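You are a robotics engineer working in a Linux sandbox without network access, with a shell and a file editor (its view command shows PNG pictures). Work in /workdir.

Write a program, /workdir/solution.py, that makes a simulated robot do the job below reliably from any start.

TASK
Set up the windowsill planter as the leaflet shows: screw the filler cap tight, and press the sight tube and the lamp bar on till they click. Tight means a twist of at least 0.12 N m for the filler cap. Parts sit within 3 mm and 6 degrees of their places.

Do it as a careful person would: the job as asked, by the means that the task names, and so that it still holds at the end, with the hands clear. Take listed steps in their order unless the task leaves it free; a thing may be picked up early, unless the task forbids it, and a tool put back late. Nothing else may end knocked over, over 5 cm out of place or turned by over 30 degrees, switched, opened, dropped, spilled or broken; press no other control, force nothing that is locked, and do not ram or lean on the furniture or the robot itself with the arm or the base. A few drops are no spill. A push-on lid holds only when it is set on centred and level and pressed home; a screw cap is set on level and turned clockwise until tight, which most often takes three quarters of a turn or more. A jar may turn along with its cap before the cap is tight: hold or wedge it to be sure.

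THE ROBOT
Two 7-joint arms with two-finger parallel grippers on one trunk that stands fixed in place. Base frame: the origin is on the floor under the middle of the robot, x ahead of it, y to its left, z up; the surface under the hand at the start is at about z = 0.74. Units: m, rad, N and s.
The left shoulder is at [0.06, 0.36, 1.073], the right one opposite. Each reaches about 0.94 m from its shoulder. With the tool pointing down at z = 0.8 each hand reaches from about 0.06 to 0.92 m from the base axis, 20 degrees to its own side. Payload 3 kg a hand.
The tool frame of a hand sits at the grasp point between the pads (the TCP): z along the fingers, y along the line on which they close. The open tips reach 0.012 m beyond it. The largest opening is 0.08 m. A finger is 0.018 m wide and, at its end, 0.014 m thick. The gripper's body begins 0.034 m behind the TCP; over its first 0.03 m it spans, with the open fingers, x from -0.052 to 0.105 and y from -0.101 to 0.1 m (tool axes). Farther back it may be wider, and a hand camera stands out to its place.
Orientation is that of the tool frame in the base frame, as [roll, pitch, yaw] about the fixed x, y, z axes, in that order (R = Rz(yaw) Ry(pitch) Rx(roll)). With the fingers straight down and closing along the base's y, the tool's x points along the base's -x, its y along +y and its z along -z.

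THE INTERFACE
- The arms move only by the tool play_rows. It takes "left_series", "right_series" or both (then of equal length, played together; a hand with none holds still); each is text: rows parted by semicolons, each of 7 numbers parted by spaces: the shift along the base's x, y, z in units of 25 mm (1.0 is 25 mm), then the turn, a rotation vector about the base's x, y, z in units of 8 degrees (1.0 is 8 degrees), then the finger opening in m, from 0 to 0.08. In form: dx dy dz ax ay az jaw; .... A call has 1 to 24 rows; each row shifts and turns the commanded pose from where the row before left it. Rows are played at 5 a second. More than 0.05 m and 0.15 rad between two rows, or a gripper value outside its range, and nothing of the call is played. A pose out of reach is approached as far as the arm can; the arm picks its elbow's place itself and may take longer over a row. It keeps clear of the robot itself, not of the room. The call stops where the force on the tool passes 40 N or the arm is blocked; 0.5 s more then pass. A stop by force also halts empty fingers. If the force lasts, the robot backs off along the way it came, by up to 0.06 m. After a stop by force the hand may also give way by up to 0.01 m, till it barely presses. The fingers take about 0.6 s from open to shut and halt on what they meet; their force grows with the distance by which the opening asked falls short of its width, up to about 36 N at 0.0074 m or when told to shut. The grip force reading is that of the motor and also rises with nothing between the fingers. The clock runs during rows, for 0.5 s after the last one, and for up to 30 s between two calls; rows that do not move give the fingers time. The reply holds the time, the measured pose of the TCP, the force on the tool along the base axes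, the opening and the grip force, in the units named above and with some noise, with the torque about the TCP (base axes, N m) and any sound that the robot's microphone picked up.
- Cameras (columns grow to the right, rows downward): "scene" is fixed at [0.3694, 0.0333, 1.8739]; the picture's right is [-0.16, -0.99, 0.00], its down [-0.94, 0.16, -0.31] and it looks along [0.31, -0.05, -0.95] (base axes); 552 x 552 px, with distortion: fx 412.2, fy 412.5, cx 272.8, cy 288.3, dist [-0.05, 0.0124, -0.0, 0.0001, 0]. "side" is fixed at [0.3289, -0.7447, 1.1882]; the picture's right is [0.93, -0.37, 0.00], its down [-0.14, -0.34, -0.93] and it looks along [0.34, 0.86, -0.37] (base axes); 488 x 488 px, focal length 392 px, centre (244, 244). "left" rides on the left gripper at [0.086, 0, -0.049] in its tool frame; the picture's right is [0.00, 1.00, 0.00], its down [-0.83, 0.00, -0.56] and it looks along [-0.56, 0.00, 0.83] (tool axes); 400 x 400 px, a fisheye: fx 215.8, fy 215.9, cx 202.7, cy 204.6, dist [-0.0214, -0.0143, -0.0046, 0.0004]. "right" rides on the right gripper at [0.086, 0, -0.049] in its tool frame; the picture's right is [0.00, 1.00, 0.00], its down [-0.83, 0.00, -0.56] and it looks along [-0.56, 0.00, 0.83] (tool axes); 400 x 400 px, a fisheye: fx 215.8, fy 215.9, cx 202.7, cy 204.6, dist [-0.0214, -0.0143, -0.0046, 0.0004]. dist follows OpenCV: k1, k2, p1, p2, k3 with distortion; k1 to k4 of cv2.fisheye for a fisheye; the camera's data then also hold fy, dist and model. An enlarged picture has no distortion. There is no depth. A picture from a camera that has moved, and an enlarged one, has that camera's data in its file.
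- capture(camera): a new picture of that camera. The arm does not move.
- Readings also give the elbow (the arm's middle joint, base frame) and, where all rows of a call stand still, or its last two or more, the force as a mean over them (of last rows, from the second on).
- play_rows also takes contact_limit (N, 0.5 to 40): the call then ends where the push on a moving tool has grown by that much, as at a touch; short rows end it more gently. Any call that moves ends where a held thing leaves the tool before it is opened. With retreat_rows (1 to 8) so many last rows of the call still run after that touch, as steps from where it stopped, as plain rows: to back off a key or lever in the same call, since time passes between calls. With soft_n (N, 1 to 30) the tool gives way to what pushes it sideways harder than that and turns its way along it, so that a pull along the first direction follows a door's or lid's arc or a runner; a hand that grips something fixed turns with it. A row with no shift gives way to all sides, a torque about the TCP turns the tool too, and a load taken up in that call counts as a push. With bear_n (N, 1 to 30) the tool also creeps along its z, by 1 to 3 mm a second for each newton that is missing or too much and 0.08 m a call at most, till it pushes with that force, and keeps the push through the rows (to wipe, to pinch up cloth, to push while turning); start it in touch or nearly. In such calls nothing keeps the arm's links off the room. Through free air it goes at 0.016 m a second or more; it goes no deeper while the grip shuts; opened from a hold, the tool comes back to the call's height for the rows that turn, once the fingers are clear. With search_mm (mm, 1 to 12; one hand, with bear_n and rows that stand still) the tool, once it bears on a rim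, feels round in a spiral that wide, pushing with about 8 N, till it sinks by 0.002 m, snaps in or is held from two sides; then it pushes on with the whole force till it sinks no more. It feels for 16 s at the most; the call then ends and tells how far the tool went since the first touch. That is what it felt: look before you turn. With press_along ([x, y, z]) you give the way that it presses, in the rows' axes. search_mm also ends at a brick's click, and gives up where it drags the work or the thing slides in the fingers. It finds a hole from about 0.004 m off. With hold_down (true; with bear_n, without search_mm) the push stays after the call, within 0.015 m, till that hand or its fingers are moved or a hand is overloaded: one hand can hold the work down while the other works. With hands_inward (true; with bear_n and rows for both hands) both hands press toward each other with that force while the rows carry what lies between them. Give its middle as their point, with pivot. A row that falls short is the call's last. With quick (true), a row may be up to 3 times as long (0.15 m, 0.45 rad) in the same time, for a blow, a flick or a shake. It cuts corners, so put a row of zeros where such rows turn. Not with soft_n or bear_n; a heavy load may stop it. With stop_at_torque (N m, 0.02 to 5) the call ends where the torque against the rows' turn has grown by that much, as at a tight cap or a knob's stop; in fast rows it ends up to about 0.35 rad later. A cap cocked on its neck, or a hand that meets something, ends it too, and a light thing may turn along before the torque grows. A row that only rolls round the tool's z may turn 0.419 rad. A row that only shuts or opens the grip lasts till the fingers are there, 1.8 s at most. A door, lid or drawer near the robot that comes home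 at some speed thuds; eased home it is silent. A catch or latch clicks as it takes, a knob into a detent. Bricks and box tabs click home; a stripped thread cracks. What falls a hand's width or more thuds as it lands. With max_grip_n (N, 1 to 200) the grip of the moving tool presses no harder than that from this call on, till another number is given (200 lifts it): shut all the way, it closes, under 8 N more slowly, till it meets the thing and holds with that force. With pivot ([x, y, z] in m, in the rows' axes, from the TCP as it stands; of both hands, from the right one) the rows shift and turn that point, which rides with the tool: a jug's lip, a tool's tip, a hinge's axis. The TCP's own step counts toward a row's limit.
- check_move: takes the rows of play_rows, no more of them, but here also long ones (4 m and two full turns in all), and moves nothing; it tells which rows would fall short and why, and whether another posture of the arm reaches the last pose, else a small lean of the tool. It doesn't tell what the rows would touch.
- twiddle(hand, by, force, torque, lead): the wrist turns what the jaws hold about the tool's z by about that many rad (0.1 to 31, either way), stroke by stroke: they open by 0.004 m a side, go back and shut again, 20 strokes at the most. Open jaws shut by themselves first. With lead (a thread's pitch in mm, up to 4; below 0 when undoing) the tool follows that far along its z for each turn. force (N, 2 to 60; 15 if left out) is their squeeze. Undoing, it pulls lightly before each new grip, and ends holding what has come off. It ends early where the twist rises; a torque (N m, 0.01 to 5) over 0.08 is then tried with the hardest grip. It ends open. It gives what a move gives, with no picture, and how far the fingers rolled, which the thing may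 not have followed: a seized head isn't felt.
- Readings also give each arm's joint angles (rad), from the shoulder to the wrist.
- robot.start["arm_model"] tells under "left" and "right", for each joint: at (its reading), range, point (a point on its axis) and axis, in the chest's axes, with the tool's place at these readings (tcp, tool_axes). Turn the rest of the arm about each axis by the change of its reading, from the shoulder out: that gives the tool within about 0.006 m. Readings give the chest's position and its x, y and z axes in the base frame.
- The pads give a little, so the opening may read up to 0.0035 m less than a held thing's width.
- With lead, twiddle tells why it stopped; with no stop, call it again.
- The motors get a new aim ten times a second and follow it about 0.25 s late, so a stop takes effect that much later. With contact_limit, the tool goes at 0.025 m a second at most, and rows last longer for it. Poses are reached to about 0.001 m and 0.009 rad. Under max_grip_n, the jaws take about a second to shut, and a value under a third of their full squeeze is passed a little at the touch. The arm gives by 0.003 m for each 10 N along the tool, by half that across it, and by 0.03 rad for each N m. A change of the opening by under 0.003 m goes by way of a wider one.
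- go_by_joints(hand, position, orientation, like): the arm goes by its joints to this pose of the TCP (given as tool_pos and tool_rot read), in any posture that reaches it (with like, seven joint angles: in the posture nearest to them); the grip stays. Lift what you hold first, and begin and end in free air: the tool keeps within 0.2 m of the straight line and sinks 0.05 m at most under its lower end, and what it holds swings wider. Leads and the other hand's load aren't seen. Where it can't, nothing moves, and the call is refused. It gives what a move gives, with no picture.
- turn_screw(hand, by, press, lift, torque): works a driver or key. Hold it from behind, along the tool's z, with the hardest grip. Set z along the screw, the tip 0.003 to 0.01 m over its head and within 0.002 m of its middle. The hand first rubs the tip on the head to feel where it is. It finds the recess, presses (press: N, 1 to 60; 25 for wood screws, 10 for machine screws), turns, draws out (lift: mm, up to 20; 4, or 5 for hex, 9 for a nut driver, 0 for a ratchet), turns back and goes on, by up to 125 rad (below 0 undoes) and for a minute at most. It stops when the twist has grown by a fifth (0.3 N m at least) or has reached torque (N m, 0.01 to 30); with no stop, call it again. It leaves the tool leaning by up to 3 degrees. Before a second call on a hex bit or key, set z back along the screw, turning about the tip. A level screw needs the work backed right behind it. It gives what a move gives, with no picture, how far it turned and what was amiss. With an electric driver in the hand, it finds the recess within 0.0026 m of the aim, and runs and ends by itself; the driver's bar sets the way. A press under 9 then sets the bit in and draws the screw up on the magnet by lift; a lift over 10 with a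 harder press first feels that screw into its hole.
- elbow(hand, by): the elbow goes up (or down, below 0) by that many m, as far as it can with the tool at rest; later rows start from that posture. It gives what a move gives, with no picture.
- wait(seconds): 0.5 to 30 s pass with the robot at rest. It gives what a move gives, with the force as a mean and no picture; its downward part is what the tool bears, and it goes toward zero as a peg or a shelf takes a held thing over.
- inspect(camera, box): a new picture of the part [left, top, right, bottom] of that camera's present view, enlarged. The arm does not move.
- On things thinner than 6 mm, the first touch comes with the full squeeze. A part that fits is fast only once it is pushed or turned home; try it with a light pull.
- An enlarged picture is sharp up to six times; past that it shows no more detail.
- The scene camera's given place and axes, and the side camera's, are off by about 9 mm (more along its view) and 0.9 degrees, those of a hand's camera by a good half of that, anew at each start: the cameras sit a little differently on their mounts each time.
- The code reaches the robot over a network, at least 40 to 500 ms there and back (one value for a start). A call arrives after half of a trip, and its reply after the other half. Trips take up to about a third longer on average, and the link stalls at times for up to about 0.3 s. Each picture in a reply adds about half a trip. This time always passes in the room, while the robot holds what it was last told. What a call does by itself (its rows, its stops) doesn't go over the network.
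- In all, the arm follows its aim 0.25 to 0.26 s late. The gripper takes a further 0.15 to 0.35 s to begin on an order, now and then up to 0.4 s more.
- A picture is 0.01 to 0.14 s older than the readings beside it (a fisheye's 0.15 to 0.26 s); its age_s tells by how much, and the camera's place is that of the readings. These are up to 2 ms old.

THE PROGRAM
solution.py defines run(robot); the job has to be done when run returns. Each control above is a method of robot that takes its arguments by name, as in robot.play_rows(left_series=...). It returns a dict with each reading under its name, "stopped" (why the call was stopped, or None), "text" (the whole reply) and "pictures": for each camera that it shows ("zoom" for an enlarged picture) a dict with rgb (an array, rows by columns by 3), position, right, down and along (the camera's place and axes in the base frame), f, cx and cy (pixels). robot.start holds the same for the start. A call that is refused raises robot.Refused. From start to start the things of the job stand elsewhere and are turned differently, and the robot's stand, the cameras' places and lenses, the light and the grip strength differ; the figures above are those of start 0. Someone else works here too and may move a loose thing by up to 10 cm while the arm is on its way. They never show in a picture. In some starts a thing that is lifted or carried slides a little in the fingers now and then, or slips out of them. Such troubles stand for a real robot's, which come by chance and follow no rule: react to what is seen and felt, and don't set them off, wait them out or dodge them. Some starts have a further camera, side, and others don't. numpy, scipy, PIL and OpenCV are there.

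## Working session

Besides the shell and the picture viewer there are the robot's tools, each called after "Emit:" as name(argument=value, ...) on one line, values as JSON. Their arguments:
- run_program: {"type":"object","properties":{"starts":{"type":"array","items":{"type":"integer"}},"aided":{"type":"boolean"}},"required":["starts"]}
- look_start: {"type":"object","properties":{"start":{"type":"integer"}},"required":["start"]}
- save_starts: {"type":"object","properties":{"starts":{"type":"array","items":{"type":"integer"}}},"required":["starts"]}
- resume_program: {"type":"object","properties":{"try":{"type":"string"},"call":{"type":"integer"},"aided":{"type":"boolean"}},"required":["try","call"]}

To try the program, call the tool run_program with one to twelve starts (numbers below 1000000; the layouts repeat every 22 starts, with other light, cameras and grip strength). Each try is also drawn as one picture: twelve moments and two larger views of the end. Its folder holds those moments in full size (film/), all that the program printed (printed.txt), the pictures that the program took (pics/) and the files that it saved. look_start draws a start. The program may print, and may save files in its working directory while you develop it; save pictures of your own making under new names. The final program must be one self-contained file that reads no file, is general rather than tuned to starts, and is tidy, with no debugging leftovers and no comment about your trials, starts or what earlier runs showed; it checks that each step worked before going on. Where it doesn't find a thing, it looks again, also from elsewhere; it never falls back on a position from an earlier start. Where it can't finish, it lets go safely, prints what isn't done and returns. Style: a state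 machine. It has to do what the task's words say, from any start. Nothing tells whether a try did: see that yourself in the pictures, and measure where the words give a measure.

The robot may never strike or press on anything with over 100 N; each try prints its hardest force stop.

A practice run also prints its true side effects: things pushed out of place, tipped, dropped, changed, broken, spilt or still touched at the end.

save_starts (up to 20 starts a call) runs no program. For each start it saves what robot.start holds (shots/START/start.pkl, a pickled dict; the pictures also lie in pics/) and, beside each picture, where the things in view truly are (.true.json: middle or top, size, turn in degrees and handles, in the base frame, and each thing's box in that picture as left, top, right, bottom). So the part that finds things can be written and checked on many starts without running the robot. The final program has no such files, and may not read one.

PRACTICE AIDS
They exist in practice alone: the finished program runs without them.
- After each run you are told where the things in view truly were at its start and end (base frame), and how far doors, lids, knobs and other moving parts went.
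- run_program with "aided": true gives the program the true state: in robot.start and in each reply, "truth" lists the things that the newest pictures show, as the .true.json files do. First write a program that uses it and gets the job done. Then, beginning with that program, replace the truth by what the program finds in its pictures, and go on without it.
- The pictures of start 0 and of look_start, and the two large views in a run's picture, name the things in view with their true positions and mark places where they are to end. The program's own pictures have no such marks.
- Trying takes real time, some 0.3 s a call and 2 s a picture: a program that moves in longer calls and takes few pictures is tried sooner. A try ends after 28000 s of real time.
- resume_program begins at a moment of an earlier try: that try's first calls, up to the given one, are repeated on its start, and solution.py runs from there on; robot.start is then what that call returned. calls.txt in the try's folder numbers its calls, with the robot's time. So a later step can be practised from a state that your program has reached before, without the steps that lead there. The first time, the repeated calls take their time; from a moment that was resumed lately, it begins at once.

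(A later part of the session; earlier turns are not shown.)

```bash
cd /workdir; cat dev/b_view.py dev/c_find.py
```

```text
# ---------------------------------------------------------------- measuring by outlines

MOUNT_SPREAD = vec(0.005, 0.005, 0.007, 0.012, 0.012, 0.012)


class View:
    """A picture and the place of its camera, corrected by what is known of the mount."""

    def __init__(self, picture, mount=np.zeros(6)):
        self.rgb = np.asarray(picture["rgb"], np.float32)
        u, _, vt = np.linalg.svd(np.array([picture[key] for key in ("right", "down", "along")], float).T)
        self.given = Frame(vec(*picture["position"]), u @ vt)
        self.camera = self.given.nudged(mount)
        self.focal = vec(picture["f"], picture.get("fy", picture["f"]))
        self.centre = vec(picture["cx"], picture["cy"]) - 0.5
        self.size = vec(*self.rgb.shape[1::-1])
        self.fisheye = picture.get("model") == "fisheye"
        self.bend = vec(*picture.get("dist", np.zeros(5)))
        self.smooth = cv2.GaussianBlur(self.rgb, (0, 0), 0.8)
        self.screens, self.fields = [], {}

    def project(self, points):
        local = self.camera.into(points)
        if self.fisheye:
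            side = np.linalg.norm(local[..., :2], axis=-1, keepdims=True) + 1e-12
            angle = np.arctan2(side, local[..., 2:])
            spread = np.polyval([*self.bend[3::-1], 1], np.minimum(angle, 1.5) ** 2)
            flat = local[..., :2] / side * angle * spread
        else:
            flat = local[..., :2] / np.maximum(local[..., 2:], 1e-3)
            square = np.minimum(np.sum(flat ** 2, -1, keepdims=True), 2)
            flat = flat * np.polyval([*self.bend[[4, 1, 0]], 1], square)
        return flat * self.focal + self.centre

    def pixel(self, point):
        """The width of a pixel at a point."""
        return norm(point - self.camera.p) / self.focal[0]

    def shows(self, pixels):
        inside = np.all((pixels > 3) & (pixels < self.size - 4), axis=-1)
        if self.fisheye:
            inside &= np.linalg.norm(pixels - self.centre, axis=-1) < 1.035 * self.focal[0]
        return inside

    def box(self, points, margin):
        """A square within the picture that holds some points."""
        pixels = np.clip(self.project(points), 0, self.size - 1)
        side = min(np.ptp(pixels, axis=0).max() + 2 * margin, self.size.min() - 1)
        corner = np.clip((pixels.min(0) + pixels.max(0) - side) / 2, 0, self.size - 1 - side)
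        return [int(value) for value in (*corner, *corner + int(side))]

    def behind(self, things):
        """The same view, of which some things are known to hide a part."""
        view = copy.copy(self)
        view.screens = self.screens + [(solid, thing.frame) for thing in things for solid in BULK[thing.kind]]
        return view

    def edge_field(self, blur):
        """Strength (0 to 1) and doubled direction of the edge at each pixel."""
        blur = 1.4 ** round(np.log(blur) / np.log(1.4))
        if blur not in self.fields:
            soft = cv2.GaussianBlur(self.rgb, (0, 0), blur)
            gx, gy = (cv2.Sobel(soft, -1, *order) * blur / 8 for order in ((1, 0), (0, 1)))
            total = np.sum(gx * gx + gy * gy, 2) + (0.02 * (soft.mean(2) + 30)) ** 2
            self.fields[blur] = np.dstack([np.sum(gx * gx - gy * gy, 2), 2 * np.sum(gx * gy, 2)]) / total[..., None]
        return self.fields[blur]


def sample(image, pixels):
    pixels = pixels.astype(np.float32)
    return cv2.remap(image, pixels[..., 0], pixels[..., 1], cv2.INTER_LINEAR, borderMode=cv2.BORDER_REPLICATE)


class Shadow:
    """The convex patch that a solid covers as seen from a camera."""

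    def __init__(self, solid, frame, camera):
        self.eye = camera.p
        self.points = frame.out(solid.points)
        rays = unit(self.points - self.eye)
        ahead = unit(rays.mean(0))
        across = unit(np.cross(ahead, vec(0.6, 0.79, 0.1)))
        flat = rays @ np.array([across, np.cross(ahead, across)]).T / np.maximum(rays @ ahead, 0.02)[:, None]
        self.rim = cv2.convexHull(flat.astype(np.float32), returnPoints=False)[:, 0]
        self.rays = rays[self.rim]
        walls = unit(np.cross(self.rays, np.roll(self.rays, -1, 0)))
        self.walls = walls * -np.sign(walls @ ahead)[:, None]

    def covers(self, points, margin):
        return np.max((points - self.eye) @ self.walls.T, axis=1) < margin

    def border(self, spacing):
        """Points along the rim, that angle apart, and the rim's direction at each."""
        steps = np.linalg.norm(np.roll(self.rays, -1, 0) - self.rays, axis=1)
        ends = np.cumsum(steps)
        along = np.arange(spacing / 2, ends[-1], spacing)
        index = np.searchsorted(ends, along)
        start = self.points[self.rim]
        run = (np.roll(start, -1, 0) - start)[index]
        return start[index] + run * (1 - (ends[index] - along) / steps[index])[:, None], unit(run)


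def outline(view, solids, frame):
    """The visible edges of a shape: points in its own frame, their pixels and their normals."""
    shadows = [Shadow(solid, frame, view.camera) for solid in solids]
    length = sum(np.linalg.norm(np.diff(shadow.rays, axis=0), axis=1).sum() for shadow in shadows)
    screens = [Shadow(solid, place, view.camera) for solid, place in view.screens]
    points, runs = [], []
    for solid, shadow in zip(solids, shadows):
        border, run = shadow.border(max(length / 260, 1.5 / view.focal[0]))
        keep = view.shows(view.project(border))
        for other, patch in zip(solids, shadows):
            if other is solid or other.colour is None:
                continue
            if other.colour == "hole":
                if solid.colour == "hole" and norm(other.at - solid.at) < 0.001:
                    keep &= patch.covers(border, 0.0)
            elif other.colour == solid.colour or (other.high > solid.high + 0.0043 and other.colour != "clear"):
                keep &= ~patch.covers(border, 0.0005)
        if solid.colour is None:
            inward = -4 * view.pixel(frame.p)
            keep &= np.any([patch.covers(border, inward) for patch in shadows], axis=0)
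        for patch in screens:
            keep &= ~patch.covers(border, 0.0015)
        points.append(border[keep])
        runs.append(run[keep])
    points, runs = np.vstack(points), np.vstack(runs)
    pixels = view.project(points)
    tangents = unit(view.project(points + 1e-4 * runs) - pixels)
    return frame.into(points), pixels, tangents[:, ::-1] * (1, -1)


def match(view, solids, frame, ranges):
    """Tries a shape at all nudges within ranges (6-vectors); gives the best frame and its edge score."""
    points, pixels, normals = outline(view, solids, frame)
    if len(points) < 12:
        return frame, 0.0
    slopes = [(view.project(frame.nudged(1e-3 * reach).out(points)) - pixels) / 1e-3 for reach in ranges]
    spans = [np.abs(slope).max() for slope in slopes]
    blur = max(1.0, (np.prod(spans) / 500) ** (1 / len(spans)), max(spans) / 25)
    steps = [np.linspace(-1, 1, 2 * int(np.ceil(span / blur)) + 1) for span in spans]
    shares = np.array(list(itertools.product(*steps)))
    tried = pixels + np.tensordot(shares, slopes, 1)
    doubled = np.column_stack([normals[:, 0] ** 2 - normals[:, 1] ** 2, 2 * normals.prod(1)])
    scores = np.mean(np.sum(sample(view.edge_field(blur), tried) * doubled, 2), 1)
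    best = np.argmax(scores - 0.02 * np.sum(shares ** 2, 1))
    return frame.nudged(shares[best] @ ranges), float(scores[best])


def edges_near(view, pixels, normals, reach):
    """The nearest clear edge along each normal: its pixel and a weight."""
    steps = np.arange(-reach - 1.5, reach + 1.51, 0.5)
    line = pixels[:, None] + steps[:, None] * normals[:, None]
    along = (normals[:, ::-1] * (1, -1))[:, None]
    colours = sum(sample(view.smooth, line + k * along) for k in (-2, -1, 0, 1, 2)) / 5
    slope = np.linalg.norm(colours[:, 2:] - colours[:, :-2], axis=2)
    before, here, after = slope[:, :-2], slope[:, 1:-1], slope[:, 2:]
    offsets = steps[2:-2]
    worth = (here >= before) * (here > after) * np.minimum(here, 20) * np.exp(-(offsets / reach) ** 2)
    pick = np.arange(len(pixels)), worth.argmax(1)
    between = 0.25 * (before - after) / np.minimum(before - 2 * here + after, -1e-6)
    strength = here[pick] / (0.012 * (colours.mean((1, 2)) + 30))
    weight = (worth[pick] > 0) * np.clip((strength - 1) / 2, 0, 1)
    return pixels + (offsets[pick[1]] + np.clip(between[pick], -0.5, 0.5))[:, None] * normals, weight


def refine(views, solids, frame, ways, firsts=None, mount=None):
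    """Fits a shape's outline to the edges in the views; ways are the nudges that it may well be off by.

    firsts are separate first guesses for the views. A mount, where given, is fitted too, in place.
    Gives the frame and the share of the outline that lies on an edge.
    """
    count = len(ways)
    state = np.concatenate([np.zeros(count), np.zeros(0) if mount is None else mount / MOUNT_SPREAD])
    support = 0.0

    def placed(values):
        if mount is not None:
            for view in views:
                view.camera = view.given.nudged(values[count:] * MOUNT_SPREAD)
        return frame.nudged(values[:count] @ ways)

    for number, reach in enumerate((0.003, 0.002, 0.0013, 0.001, 0.001)):
        now, seen = placed(state), []
        for index, view in enumerate(views):
            points, pixels, normals = outline(view, solids, firsts[index] if firsts and not number else now)
            if len(points) >= 8:
                size = view.pixel(now.out(points.mean(0)))
                span = max(reach / size, reach * 1500)
                found, weight = edges_near(view, pixels, normals, span)
                seen.append((view, points, found, normals / span, weight, np.full(len(points), span * size)))
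        if not seen:
            return frame, 0.0

        def misfit(values):
            at = placed(values)
            return np.concatenate([np.sum((view.project(at.out(points)) - found) * normals, 1)
                                   for view, points, found, normals, *_ in seen])

        weight, scale = (np.concatenate(column) for column in list(zip(*seen))[4:])
        error = misfit(state)
        slopes = np.column_stack([(misfit(state + 1e-3 * way) - error) / 1e-3 for way in np.eye(len(state))])
        trust = weight * 40 * len(seen) / len(weight) * (scale / 0.0004) ** 2
        step = np.zeros(len(state))
        for attempt in range(8):
            doubt = 1 if firsts and number + attempt == 0 else (1 + ((error + slopes @ step) / 0.45) ** 2) ** 2
            normal = slopes.T @ (slopes * (trust / doubt)[:, None]) + np.eye(len(state))
            step = -np.linalg.solve(normal, slopes.T @ (trust / doubt * error) + state)
        state += step
        support = float(np.mean(np.minimum(2 * weight, 1) * (np.abs(error + slopes @ step) < 0.6)))
    if mount is not None:
        mount[:] = state[count:] * MOUNT_SPREAD
    return placed(state), support


def locate(views, solids, frame, ways, slack):
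    """Matches a shape in the first view within the slack nudges, then refines it in all."""
    rough, _ = match(views[0], solids, frame, slack)
    return refine(views, solids, rough, ways)


# ---------------------------------------------------------------- finding by colour

# Ranges of log(red / green), log(blue / green) and log(brightness), each against the wood's.
COLOURS = {
    "white": ((-0.25, -0.08), (0.14, 0.33), (-0.25, 2)),
    "red": ((0.42, 2), (-0.02, 0.5), (-1.5, 1)),
    "orange": ((0.13, 0.48), (-0.7, -0.02), (-0.8, 0.6)),
    "green": ((-0.8, -0.35), (-0.3, 0.1), (-1.2, -0.1)),
    "leaf": ((-0.62, -0.28), (-0.45, -0.01), (-0.38, 0.7)),
    "dark": ((-0.27, 0.07), (0.06, 0.36), (-3, -0.36)),
    "yellow": ((-0.18, 0.04), (-0.5, -0.16), (-0.8, 0.4)),
    "wood": ((-0.08, 0.12), (-0.12, 0.1), (-0.7, 0.6)),
    "blue": ((-0.52, -0.27), (0.35, 0.65), (-0.7, 0.5)),
}
LEAFLET_SLOPE = np.radians(60)
HALF_TURN = upright(0, 0, 0, np.pi)


def wood_colour(views):
    colours = np.vstack([view.smooth[::4, ::4].reshape(-1, 3) for view in views])
    red, green, blue = np.log(colours + 8).T
    woody = (abs(red - green - 0.26) < 0.18) & (abs(blue - green + 0.35) < 0.2) & (green > 4)
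    return np.median(colours[woody] if woody.any() else colours, axis=0)


def colour_shares(colours, wood, name):
    """How well each colour belongs to the named class, from 0 to 1."""
    red, green, blue = np.moveaxis(np.log((colours + 8) / (wood + 8)), -1, 0)
    traits = red - green, blue - green, (red + green + blue) / 3
    if name == "clear":
        near = 1 - np.hypot(traits[0] + 0.22, traits[1] - 0.27) / 0.55
        rough = cv2.blur(np.abs(traits[2] - cv2.blur(traits[2], (11, 11))), (11, 11))
        return 2 * np.prod(np.clip([near, 2 - np.abs(traits[2] - 0.02) / 0.17, 2 - rough / 0.05], 0, 1), axis=0)
    inside = np.min([np.minimum(trait - low, high - trait) for trait, (low, high) in zip(traits, COLOURS[name])], 0)
    return np.clip(0.5 + inside / 0.06, 0, 1)


class Overhead(View):
    """Pictures from one place, redrawn as if the camera looked straight down on a part of the table."""

    def __init__(self, views, wood, low, high, grain=0.0015):
        eye = views[0].camera.p
        xs, ys = (np.arange(high[i], low[i], -grain) for i in (0, 1))
        ground = np.stack(np.broadcast_arrays(xs[:, None], ys[None], TABLE), -1)
        rgb = np.full(ground.shape, wood, np.float32)
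        for view in views:
            pixels = view.project(ground)
            seen = view.shows(pixels)
            for solid, place in view.screens:
                seen[seen] = ~Shadow(solid, place, view.camera).covers(ground[seen], 0.008)
            rgb[seen] = sample(view.rgb, pixels)[seen]
        super().__init__(dict(rgb=rgb, position=eye, right=(0, -1, 0), down=(-1, 0, 0), along=-UP,
                              f=(eye[2] - TABLE) / grain,
                              cx=(ys[0] - eye[1]) / grain + 0.5, cy=(xs[0] - eye[0]) / grain + 0.5))
        self.wood, self.ground, self.grain, self.shares = wood, ground, grain, {}

    def share(self, colour):
        if colour not in self.shares:
            self.shares[colour] = colour_shares(self.rgb, self.wood, colour).astype(np.float32)
        return self.shares[colour]

    def bare(self, points):
        """Whether nothing but wood is seen under and around some points."""
        middle = points.mean(0)
        flat = np.vstack([points, points + 0.02 * unit((points - middle) * (1, 1, 0))])
        return sample(self.share("wood"), self.project(flat * (1, 1, 0) + TABLE * UP)[None]).mean() > 0.93

    def layer(self, colour, z, coarse):
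        """A colour class as it would lie at height z, on every coarse-th point of the ground."""
        share = cv2.blur(self.share(colour), (coarse | 1, coarse | 1))
        return sample(share, self.project(self.ground[::coarse, ::coarse] + (z - TABLE) * UP))

    def response(self, solids, rest, coarse):
        """For each ground point, how well the colours say that the shape rests there like that."""
        grain = self.grain * coarse
        reach = max(np.abs(rest.out(solid.points)[:, :2]).max() for solid in solids)
        band = int(round((0.007 + 0.06 * reach) / grain))
        middle = int(reach / grain) + band + 2
        stencil = np.zeros((2 * middle + 1,) * 2, np.uint8)
        colours = sorted({solid.colour for solid in solids} & {"clear", *COLOURS})
        heights = {colour: [] for colour in colours}
        marks = {None: 99, "hole": 0, **{colour: mark for mark, colour in enumerate(colours, 1)}}
        for solid in sorted(solids, key=lambda solid: ((solid.colour == "hole") - (solid.colour is None), solid.high)):
            points = rest.out(solid.points)
            hull = cv2.convexHull(np.int32(16 * (middle - points[:, 1::-1] / grain)))
            cv2.fillConvexPoly(stencil, hull, marks.get(solid.colour, 0), shift=4)
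            heights.get(solid.colour, []).append(points[:, 2].mean())
        answers = []
        for colour in colours:
            inner = np.float32(stencil == marks[colour])
            outer = cv2.dilate(inner, cv2.getStructuringElement(cv2.MORPH_ELLIPSE, (2 * band + 1,) * 2)) - inner
            outer[stencil == marks[None]] = 0
            if inner.any() and (colour != "clear" or len(colours) == 1):
                answers.append(cv2.filter2D(self.layer(colour, np.mean(heights[colour]), coarse), -1,
                                            inner / inner.sum() - outer / outer.sum()))
        return np.mean(answers, 0)

    def search(self, kind, rests, allowed=lambda frame: True, count=6):
        """The likeliest places of a shape, best first, as (worth, frame)."""
        solids = SHAPES[kind]
        span = max(solid.half.max() for solid in solids if solid.colour)
        coarse = 4 if span > 0.05 else 1
        answers = np.array([self.response(solids, rest, coarse) for rest in rests])
        ground = self.ground[::coarse, ::coarse] * (1, 1, 0)
        rim = int(0.02 / self.grain / coarse)
        best = np.pad(answers.max(0)[rim:-rim, rim:-rim], rim)
        peaks = np.argwhere((best == cv2.dilate(best, np.ones((9, 9)))) & (best > 0.12))
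        clutter = cv2.blur(np.linalg.norm(self.edge_field(1), axis=2), (41, 41)) if kind == "tube" else 0 * best
        slack, swivel = 0.008 + 0.08 * span, 0.09 * (len(rests) > 1)
        found = []
        for row, column in sorted(peaks.tolist(), key=lambda peak: -best[tuple(peak)])[:200]:
            frame = rests[answers[:, row, column].argmax()].moved(ground[row, column])
            if len(found) < count and allowed(frame):
                guesses = [frame, frame @ HALF_TURN] if kind in ("tank", "deck") else [frame]
                frame, edges = max((match(self, solids, guess, freedoms(guess, x=slack, y=slack, yaw=swivel))
                                    for guess in guesses), key=lambda answer: answer[1])
                found.append((edges + best[row, column] - 1.2 * max(clutter[row, column] - 0.5, 0), frame))
        return sorted(found, key=lambda entry: -entry[0])


def standing(kind):
    """The ways in which a shape may stand on the table, at the base frame's origin."""
    if kind == "leaflet":
        return [Frame(TABLE * UP, about_z(yaw - np.pi / 2) @ turn((LEAFLET_SLOPE, 0, 0))) for yaw in (-0.1, 0, 0.1)]
    whole = {"tank": 2, "deck": 2, "bar": 2, "yellow tray": 1, "blue tray": 1}.get(kind, 0.01) * np.pi
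    return [upright(0, 0, TABLE + 0.002, yaw) for yaw in np.arange(0, whole, np.pi / 20)]


@dataclass(eq=False)
class Thing:
    kind: str
    frame: Frame

    @property
    def skin(self):
        return self.frame.out(SKIN[self.kind])

    def near(self, point, margin):
        """Whether a point lies over or under the thing, or within a margin of that."""
        hull = cv2.convexHull(self.skin[:, :2].astype(np.float32))
        return cv2.pointPolygonTest(hull, (float(point[0]), float(point[1])), True) > -margin


# In the order of searching: the plainest things first.
SOUGHT = ("deck", "bar", "leaflet", "yellow tray", "blue tray", "pot", "float", "cap", "dome", "seedling", "post", "tube")


def recognise(overhead, wanted, known=()):
    """Finds so many things of each kind where none of the known ones stands."""
    things = list(known)

    def free(frame):
        return frame.p[0] < 1.02 and not any(thing.near(frame.p, 0.008) for thing in things if "tray" not in thing.kind)

    for kind, count in wanted.items():
        allowed = (lambda frame: True) if "tray" in kind else free
        tries = 30 if kind == "tube" else 3 * count + 2
        for worth, frame in overhead.search(kind, standing(kind), allowed, tries) if count else ():
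            if count and worth > 0.9 and allowed(frame):
                things.append(Thing(kind, frame))
                count -= 1
    return things[len(known):]
```

```bash
cd /workdir; cat dev/d_arm.py dev/e_plan.py
```

```text
# ---------------------------------------------------------------- arms

CAMERA_AT = vec(0.086, 0, -0.049)
CAMERA_ALONG = vec(-0.562, 0, 0.827)
UPPER_ARM, FOREARM = np.hypot(0.316, 0.0825), np.hypot(0.384, 0.0825)
WRIST_BACK, WRIST_ASIDE = 0.2075, 0.088


@dataclass
class Pose:
    """A tool frame with its heading counted through whole turns, as the wrist winds."""
    frame: Frame
    heading: float

    @staticmethod
    def of(frame, near):
        return Pose(frame, near + wrap(frame.yaw - near))

    @staticmethod
    def at(point, heading, lean=0.0):
        return Pose(Frame(np.array(point, float), tool_axes(heading, lean)), heading)

    @property
    def p(self):
        return self.frame.p

    def moved(self, shift):
        return Pose(self.frame.moved(shift), self.heading)

    def raised(self, height):
        return self.moved(height * UP)

    def level(self, z):
        return self.raised(z - self.p[2])

    def toward(self, goal, share):
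        start, end = (about_z(-pose.heading) @ pose.frame.R for pose in (self, goal))
        heading = self.heading + share * (goal.heading - self.heading)
        axes = about_z(heading) @ turn(share * turn_of(end @ start.T)) @ start
        return Pose(Frame(self.p + share * (goal.p - self.p), axes), heading)

    def steps_to(self, goal, shift, angle):
        start, end = (about_z(-pose.heading) @ pose.frame.R for pose in (self, goal))
        swing = np.hypot(goal.heading - self.heading, 1.4 * norm(turn_of(end @ start.T)))
        count = int(np.ceil(max(norm(goal.p - self.p) / shift, swing / angle, 1e-9)))
        return [self.toward(goal, (i + 1) / count) for i in range(count)]


def row_between(start, end, jaw):
    numbers = [*(end.p - start.p) / 0.025,
               *turn_of(end.frame.R @ start.frame.R.T) / np.radians(8), jaw]
    return " ".join(f"{number:.6f}" for number in numbers)


def read_frame(reply, hand):
    roll, pitch, yaw = reply[hand + "_tool_rot"]
    return Frame(vec(*reply[hand + "_tool_pos"]),
                 about_z(yaw) @ turn((0, pitch, 0)) @ turn((roll, 0, 0)))


class Arm:
    """One arm: keeps the commanded pose, plays paths and knows what it can reach."""

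    def __init__(self, robot, name):
        self.robot, self.name = robot, name
        self.side = 1 if name == "left" else -1
        model = robot.start["arm_model"][name]
        self.shoulder = vec(*robot.start["chest position"]) + model["point"][0]
        self.limits = np.array(model["range"])
        self.reply, self.heard = robot.start, ""
        self.aim = self.pose
        self.jaw = min(self.width, 0.08)
        self.mount, self.wood = np.zeros(6), None
        self.lens = View(robot.start["pictures"][name])
        self.eye = self.aim.frame.inverse() @ self.lens.given
        self.home = Pose.at((0.29, 0.57 * self.side, 1.05), 0.3 * self.side)

    @property
    def pose(self):
        frame = read_frame(self.reply, self.name)
        return Pose.of(frame, self.bearing(frame.p) + self.side * self.reply[self.name + "_joint angles"][6])

    @property
    def width(self):
        return self.reply[self.name + "_grip_width"]

    @property
    def force(self):
        return vec(*self.reply[self.name + "_ft_force"])

    @property
    def moment(self):
        return vec(*self.reply[self.name + "_moment"])

    def bearing(self, point):
        return float(np.arctan2(*(point - self.shoulder)[1::-1]))

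    def windings(self, frame):
        """The poses, whole turns of the wrist apart, that might give a tool frame."""
        neutral = self.bearing(frame.p) + self.side * self.limits[6].mean()
        first = Pose.of(frame, neutral)
        other = Pose(frame, first.heading - np.sign(first.heading - neutral) * 2 * np.pi)
        return [first] + [other] * int(abs(other.heading - neutral) < 3.5)

    def posture(self, poses):
        """Elbow-up posture for each pose: (room to the nearest limit, elbow, wrist).

        The room is in metres of stretch; a radian of a joint counts as a tenth of a metre.
        """
        point = np.array([pose.p for pose in poses])
        axes = np.array([pose.frame.R for pose in poses])
        heading = np.array([pose.heading for pose in poses])
        along = axes[:, :, 2]
        flange = point - WRIST_BACK * along - self.shoulder
        aside = unit(np.cross(along, np.cross(UP, flange)))
        for _ in range(12):
            wrist = flange - WRIST_ASIDE * aside
            far = np.linalg.norm(wrist, axis=1)
            ahead = unit(wrist * (1, 1, 0))
            span = np.clip(far, 0.1, UPPER_ARM + FOREARM - 1e-4)
            rise = np.arcsin(wrist[:, 2] / far)
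            upper = rise + np.arccos((UPPER_ARM**2 + span**2 - FOREARM**2) / (2 * UPPER_ARM * span))
            fore = rise - np.arccos((FOREARM**2 + span**2 - UPPER_ARM**2) / (2 * FOREARM * span)) - 0.212
            forearm = ahead * np.cos(fore)[:, None] + UP * np.sin(fore)[:, None]
            left = np.cross(UP, ahead)
            hinge = np.cross(forearm, along) + 1e-3 * left
            hinge = unit(hinge * np.sign(np.sum(hinge * left, 1))[:, None])
            wanted = unit(np.cross(along, hinge))
            unsettled = np.linalg.norm(wanted - aside, axis=1)
            aside = unit(aside + wanted)
        roll = np.arccos(np.clip(np.sum(hinge * left, 1), -1, 1))
        bend = np.arctan2(np.sum(forearm * aside, 1), np.sum(forearm * along, 1))
        twist = np.arctan2(np.sum(axes[:, :, 1] * -aside, 1), np.sum(axes[:, :, 0] * -aside, 1))
        winding = heading - np.arctan2(ahead[:, 1], ahead[:, 0])
        twist = (winding + wrap(twist - winding)) * self.side
        angles = np.min([twist - self.limits[6, 0] - 0.15, self.limits[6, 1] - twist - 0.15,
                         self.limits[1, 1] - (np.pi / 2 - upper - 0.255) - 0.02, bend + 0.3,
                         1.3 - roll, 0.3 - 3 * unsettled], axis=0)
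        other_hand = np.linalg.norm((point - self.home.p * (1, -1, 1))[:, :2], axis=1) - 0.27
        room = np.min([UPPER_ARM + FOREARM - far, far - 0.21, 0.1 * angles, other_hand], axis=0)
        elbow = UPPER_ARM * (ahead * np.cos(upper)[:, None] + UP * np.sin(upper)[:, None])
        return room, elbow + self.shoulder, wrist + self.shoulder

    def play(self, poses, **options):
        """Plays a row for each pose. Gives False where the arm stopped or fell short."""
        for first in range(0, len(poses), 24):
            path = [self.aim] + poses[first:first + 24]
            rows = ";".join(row_between(a, b, self.jaw) for a, b in zip(path, path[1:]))
            self.reply = self.robot.play_rows(**{self.name + "_series": rows}, **options)
            self.heard += str(self.reply.get("heard", ""))
            self.aim = path[-1]
            if self.reply["stopped"] or "out of reach" in self.reply["text"]:
                self.aim = self.pose
                return False
        return True

    def go(self, *goals, speed=0.2, swing=0.7, rest=0, **options):
        """Straight through the goals at that speed, then so many rows at rest."""
        poses = [self.aim]
        for goal in goals:
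            poses += poses[-1].steps_to(goal, speed / 5, swing / 5)
        return self.play(poses[1:] + poses[-1:] * rest, **options)

    def move(self, *goals, **options):
        """The same, on a way that has to be free."""
        if not self.go(*goals, **options):
            raise Trouble(self.reply["stopped"] or "a pose was out of reach")

    def settle(self, goal, point=np.zeros(3)):
        """Goes to a goal nearby and corrects the aim till a point that rides with the tool is in its place."""
        self.move(goal, speed=0.06, swing=0.4, rest=1)
        for _ in range(4):
            here = self.pose.frame
            if norm(here.out(point) - goal.frame.out(point)) < 0.0005 and norm(here.R - goal.frame.R) < 0.008:
                break
            self.move(Pose.of(goal.frame @ here.inverse() @ self.aim.frame, goal.heading), speed=0.03, rest=1)
        self.aim = goal

    def bear(self, force):
        """Creeps down or up till the tool presses on what is under it with that force."""
        for _ in range(10):
            missing = force - self.force[2]
            if abs(missing) < 1.2:
                break
            self.move(self.aim.raised(-np.clip(0.0004 * missing, -0.004, 0.002)), rest=1)

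    def set_jaw(self, width):
        self.jaw = float(np.clip(width, 0, 0.08))
        self.play([self.aim])

    def screens(self, tool):
        """The hand itself, as what hides a part of its camera's picture."""
        return [(solid, tool @ BACKWARD) for solid in finger_blocks(round(1000 * self.width)) + HAND_BODY]

    def imagine(self, pose):
        """The view that the hand camera would have from a pose."""
        view = copy.copy(self.lens)
        view.camera, view.screens = (pose.frame @ self.eye).nudged(self.mount), self.screens(pose.frame)
        return view

    def look(self, points=None):
        """The hand camera's whole picture, or an enlarged one of some points that lie close together."""
        box = None if points is None else self.imagine(self.pose).box(points, 14)
        if box and box[2] - box[0] < 250:
            picture = self.robot.inspect(camera=self.name, box=box)["pictures"]["zoom"]
        else:
            picture = self.robot.capture(camera=self.name)["pictures"][self.name]
        view = View(picture, self.mount)
        view.screens = self.screens(self.pose.frame)
        return view


# ---------------------------------------------------------------- planning

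@dataclass(frozen=True)
class Handling:
    """How a kind of part is held and seated; lengths in mm."""
    width: float            # between the pads
    tip: float              # the fingertips' height over its foot
    entry: float            # how far over its seat it may first meet something
    shown: float = 0        # the height from which it can be seen once seated
    push: float = 3         # the force that seats it, N
    click: float = 0        # the force that then makes it click, N
    at: tuple = (0, 0)      # where it is held
    peeks: tuple = ((0, 0, 40),)    # the shifts in the tank's frame, best first, that show the camera its seat
    spins: tuple = ()       # the headings, in quarter turns, at which it can be held; any if none is given


HANDLING = {
    "float": Handling(11.7, 55, 57, shown=57),
    "deck": Handling(12, 12.4, 25, push=4, at=FIN, spins=(0, 2),
                     peeks=((0, -170, 90), (0, -140, 60), (0, -200, 150), (0, -80, 20))),
    "cap": Handling(35, 4, 6),
    "tube": Handling(30, 28, 21, push=4, click=9),
    "pot": Handling(46.7, 33.8, 33, shown=32.7),
    "seedling": Handling(30.5, 40.7, 40, shown=39),
    "dome": Handling(14.7, 54.2, 40),
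    "post": Handling(15.8, 166, 50, shown=62, push=4, spins=(0, 1, 2, 3)),
    "bar": Handling(22, 2.5, 14, click=7, at=LAMP_BLOCK, spins=(1, 3), peeks=((50, 0, 10), (-50, 0, 10))),
}
LEANS = (0, 0.17, -0.25, 0.33, 0.5, -0.5, 0.7, -0.75, 0.88)
JAW_PLAYS = (14, 7)
LIFT, HOVER, CARRY_HEIGHT = 0.048, 0.012, TABLE + 0.09
GOOD_PLAN, POOR_PLAN = 2.0, 1.5


def grasp_of(kind, spin, lean):
    """The tool's frame in that of the part that it holds."""
    how = HANDLING[kind]
    reach = 12.3 * np.cos(lean) + 9 * abs(np.sin(lean))
    short = max(12.3 * abs(np.sin(lean)) - 9 * np.cos(lean) + 2, 0) * np.sign(lean)
    return Frame((vec(*how.at, how.tip + reach) + about_z(spin)[:, 0] * short) / 1000, tool_axes(spin, lean))


def spins_of(kind, frame):
    if HANDLING[kind].spins:
        return np.pi / 2 * vec(*HANDLING[kind].spins)
    if frame.tilt < 0.15:
        return np.radians(np.arange(0, 360, 10))
    return np.arctan2(frame.R[2, 1], frame.R[2, 0]) + vec(0, np.pi)


def gap_between(points, solids, frame):
    local = frame.into(points)
    return min(solid.distance(local).min(initial=1.0) for solid in solids)


def lowest(solids, frame):
    return min(frame.out(solid.points)[:, 2].min() for solid in solids)


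class Space:
    """The things on the table as a cloud of points that the arms keep clear of."""

    def __init__(self, things):
        self.points = np.vstack([np.zeros((0, 3))] + [thing.skin for thing in things])

    def around(self, point, radius, floor=0.0):
        points = self.points[self.points[:, 2] > floor]
        return points[np.linalg.norm(points - point, axis=1) < radius]

    def arm_gap(self, pose, elbow, wrist):
        """The clearance of all but the fingers."""
        back = pose.frame @ BACKWARD
        body = HAND_BODY + [HAND_CAMERA]
        gaps = [gap_between(self.around(back.out((0, 0, 0.07)), 0.16), body, back), lowest(body, back) - TABLE - 0.008]
        joints = back.out((0, 0, 0.13)), back.out((0, 0, WRIST_BACK + 0.02)), wrist, elbow
        high = self.points[self.points[:, 2] > min(joint[2] for joint in joints) - 0.09]
        for start, end, radius in zip(joints, joints[1:], (0.047, 0.056, 0.06)):
            share = np.clip((high - start) @ (end - start) / norm(end - start) ** 2, 0, 1)
            gaps.append(np.linalg.norm(high - start - share[:, None] * (end - start), axis=1).min(initial=1.0) - radius)
        return min(gaps)

    def finger_gap(self, pose, opening, downward=False):
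        """The fingers' clearance; on the way down, what stays under their tips does not count."""
        back, fingers = pose.frame @ BACKWARD, finger_blocks(round(opening))
        return gap_between(self.around(pose.p, 0.1, downward * lowest(fingers, back)), fingers, back)

    def free(self, arm, poses, margin, opening, load=None):
        """Whether the arm reaches all these poses and clears everything by a margin, with its load."""
        room, elbows, wrists = arm.posture(poses)
        if room.min() < 0.002:
            return False
        for pose, elbow, wrist in zip(poses, elbows, wrists):
            if min(self.finger_gap(pose, opening), self.arm_gap(pose, elbow, wrist)) < margin:
                return False
            if load and gap_between(self.around(pose.p, 0.24), BULK[load.kind], pose.frame @ load.frame) < margin:
                return False
        return True

    def route(self, arm, start, goal, opening, load=None):
        """Poses to go through: up, across as low as is safe, and down. None if there is no free way."""
        hanging = [pose.p[2] - lowest(BULK[load.kind], pose.frame @ load.frame) if load else 0.04
                   for pose in (start, start.toward(goal, 0.5), goal)]
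        floor = max(start.p[2], goal.p[2], CARRY_HEIGHT + max(hanging))
        for margin, rise, back in itertools.product((0.018, 0.006), np.arange(0, 0.3, 0.025), (0, 0.05, 0.12)):
            first, last = (pose.level(floor + rise).moved(back * unit((arm.shoulder - pose.p) * (1, 1, 0)))
                           for pose in (start, goal))
            ends = start.steps_to(first, 0.02, 1) + last.steps_to(goal, 0.02, 1)[:-1]
            if (self.free(arm, [first] + first.steps_to(last, 0.03, 0.25), margin, opening, load)
                    and (self.free(arm, ends, 0.003, opening, load) if back else arm.posture(ends)[0].min() > 0)):
                return [first, last, goal]
        return None

    def vantage(self, arm, point, heading, lean, distance, margin=0.03):
        """A pose whose camera looks at a point, drawn back and up as far as need be; None if there is none."""
        axes = tool_axes(heading, lean)
        ideal = Pose(Frame(point - axes @ (CAMERA_AT + distance * CAMERA_ALONG), axes), heading)
        inward = unit((arm.shoulder - ideal.p) * (1, 1, 0))
        for back, rise in sorted(itertools.product(np.arange(0, 0.25, 0.03), np.arange(0, 0.16, 0.03)), key=sum):
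            pose = ideal.moved(back * inward + rise * UP)
            if arm.posture([pose])[0][0] > 0.015 and self.free(arm, [pose], margin, 80):
                return pose
        return None

    def holds(self, arm, kind, frame, lean, opening, lift):
        """The ways to hold a part that stands in a frame, as (worth, spin, pose)."""
        options = [(spin, pose) for spin in spins_of(kind, frame)
                   for pose in arm.windings(frame @ grasp_of(kind, spin, lean))]
        poses = [pose for _, pose in options]
        room, elbows, wrists = arm.posture(poses)
        room = np.minimum(room, arm.posture([pose.raised(lift) for pose in poses])[0])
        own, found = Space([Thing(kind, frame)]), []
        for index in np.flatnonzero(room > 0.004):
            spin, pose = options[index]
            gap = self.finger_gap(pose, opening, downward=True)
            for space in (self, own):
                if gap > 0.002:
                    gap = min(gap, space.arm_gap(pose, elbows[index], wrists[index]) + 0.004 * (space is own) - 0.002)
            if gap > 0.002:
                twist = abs(pose.heading - arm.bearing(pose.p))
                found.append((min(gap / 0.012, 1) + 20 * min(room[index], 0.03) - 0.03 * twist, spin, pose))
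        return found


@dataclass
class Plan:
    """One hand takes a part at the pick pose and lets go of it at the place pose."""
    worth: float
    arm: Arm
    part: Thing
    pick: Pose
    place: Pose
    opening: float
    purpose: str = "seat"

    def __post_init__(self):
        self.load = Thing(self.part.kind, self.pick.frame.inverse() @ self.part.frame)
        self.goal = self.place.frame @ self.load.frame

    @property
    def hover(self):
        return self.place.raised(HANDLING[self.part.kind].entry / 1000 + HOVER)


def plan_move(arms, part, goal, others):
    """The best plan to bring a part to a goal frame among other things, or None."""
    space, how, best = Space(others), HANDLING[part.kind], None
    for play, lean, (rank, arm) in itertools.product(JAW_PLAYS, LEANS, enumerate(arms)):
        cost, opening = abs(lean) + 0.15 * rank + 0.13 * (JAW_PLAYS[0] - play), how.width + play
        if best and best.worth > 3.1 - cost:
            continue
        picks = space.holds(arm, part.kind, part.frame, lean, opening, LIFT)
        places = space.holds(arm, part.kind, goal, lean, opening, how.entry / 1000 + HOVER) if picks else []
        plans = [Plan(first + second - cost - 0.01 * abs(place.heading - pick.heading), arm, part, pick, place, opening)
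                 for (first, spin, pick), (second, other_spin, place) in itertools.product(picks, places)
                 if spin == other_spin or part.kind not in ("deck", "bar")]
        for plan in sorted(plans, key=lambda plan: -plan.worth)[:2]:
            if (not best or plan.worth > best.worth) and space.route(
                    arm, plan.pick.raised(LIFT), plan.hover, how.width, plan.load):
                best = plan
    return best


def free_spots(part, others, overhead):
    """Frames on bare table at which a part could wait, the roomiest and handiest first."""
    points = Space([thing for thing in others if "tray" not in thing.kind]).points
    rims = Space([thing for thing in others if "tray" in thing.kind]).points
    yaws = (0, -np.pi / 2, np.pi / 2, np.pi) if part.kind in ("deck", "bar") else (0,)
    spots = []
    for x, y, yaw in itertools.product(np.arange(0.36, 0.7, 0.05), np.arange(-0.5, 0.65, 0.05), yaws):
        frame = upright(x, y, TABLE, yaw)
        if overhead.bare(frame.out(SKIN[part.kind])) and gap_between(rims, BULK[part.kind], frame) > 0.03:
            room = gap_between(points[::3] * (1, 1, 0) + TABLE * UP, BULK[part.kind], frame)
            if room > 0.04:
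                spots.append((min(room, 0.14) - 0.1 * norm(frame.p - part.frame.p), frame))
    return [frame for _, frame in sorted(spots, key=lambda spot: -spot[0])]


def plan_relay(arms, part, goal, others, overhead):
    """A plan to set a part down where a better plan can take it on to its goal."""
    spots = free_spots(part, others, overhead)
    spots = sorted(spots[:max(len(spots) // 2, 8)], key=lambda spot: norm(spot.p - goal.p) + norm(spot.p - part.frame.p))
    for spot in spots[:8]:
        first = plan_move(arms, part, spot, others)
        if not first and not HANDLING[part.kind].spins:
            return None
        second = first and plan_move(arms, Thing(part.kind, spot), goal, others)
        if second and second.worth > GOOD_PLAN:
            return replace(first, purpose="aside")
    return None


def plan_clearing(arms, part, goal, others, loose, overhead):
    """A plan to move aside a loose neighbour that keeps the hand from a part or from its goal."""
    def nearness(thing):
        return min(np.linalg.norm(thing.skin - frame.p - 0.12 * UP, axis=1).min() for frame in (part.frame, goal))

    for blocker in sorted((thing for thing in loose if thing is not part), key=nearness)[:3]:
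        rest = [thing for thing in others if thing is not blocker]
        if plan_move(arms, part, goal, rest) or plan_relay(arms, part, goal, rest, overhead):
            for spot in free_spots(blocker, rest + [part], overhead)[:8]:
                after = rest + [Thing(blocker.kind, spot)]
                plan = plan_move(arms, blocker, spot, rest + [part])
                if plan and (plan_move(arms, part, goal, after) or plan_relay(arms, part, goal, after, overhead)):
                    return replace(plan, purpose="aside")
    return None


def plan_drag(arms, part, goal, others, planter):
    """A plan to slide the planter, by its deck, a little way from a part that stands too close to it."""
    deck = next(thing for thing in planter if thing.kind == "deck")
    rest = [thing for thing in others if thing not in planter]
    for way in (0.018, 0.03):
        shift = -way * np.sign(deck.frame.into(part.frame.p)[1]) * deck.frame.R[:, 1]
        after = [Thing(thing.kind, thing.frame.moved(shift)) for thing in planter]
        if plan_move(arms, part, goal.moved(shift), rest + after):
            plan = plan_move(arms, deck, deck.frame.moved(shift), [thing for thing in others if thing is not deck])
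            return plan and replace(plan, purpose="drag")
    return None


def plan_step(arms, parts, goal, things, loose, overhead):
    """The next move toward getting one of some like parts to a goal: direct if that is easy, else by a detour."""
    def others(part):
        return [thing for thing in things if thing is not part]

    best = None
    for part in parts:
        plan = plan_move(arms, part, goal, others(part))
        if plan and (not best or plan.worth > best.worth):
            best = plan
        if best and best.worth > GOOD_PLAN:
            return best
    for part in parts:
        plan = plan_relay(arms, part, goal, others(part), overhead)
        if plan and plan.worth > (best.worth + 0.3 if best else 0):
            best = plan
    if not best or best.worth < POOR_PLAN:
        for part in parts:
            plan = plan_clearing(arms, part, goal, others(part), loose, overhead)
            if plan:
                return plan
    return best
```

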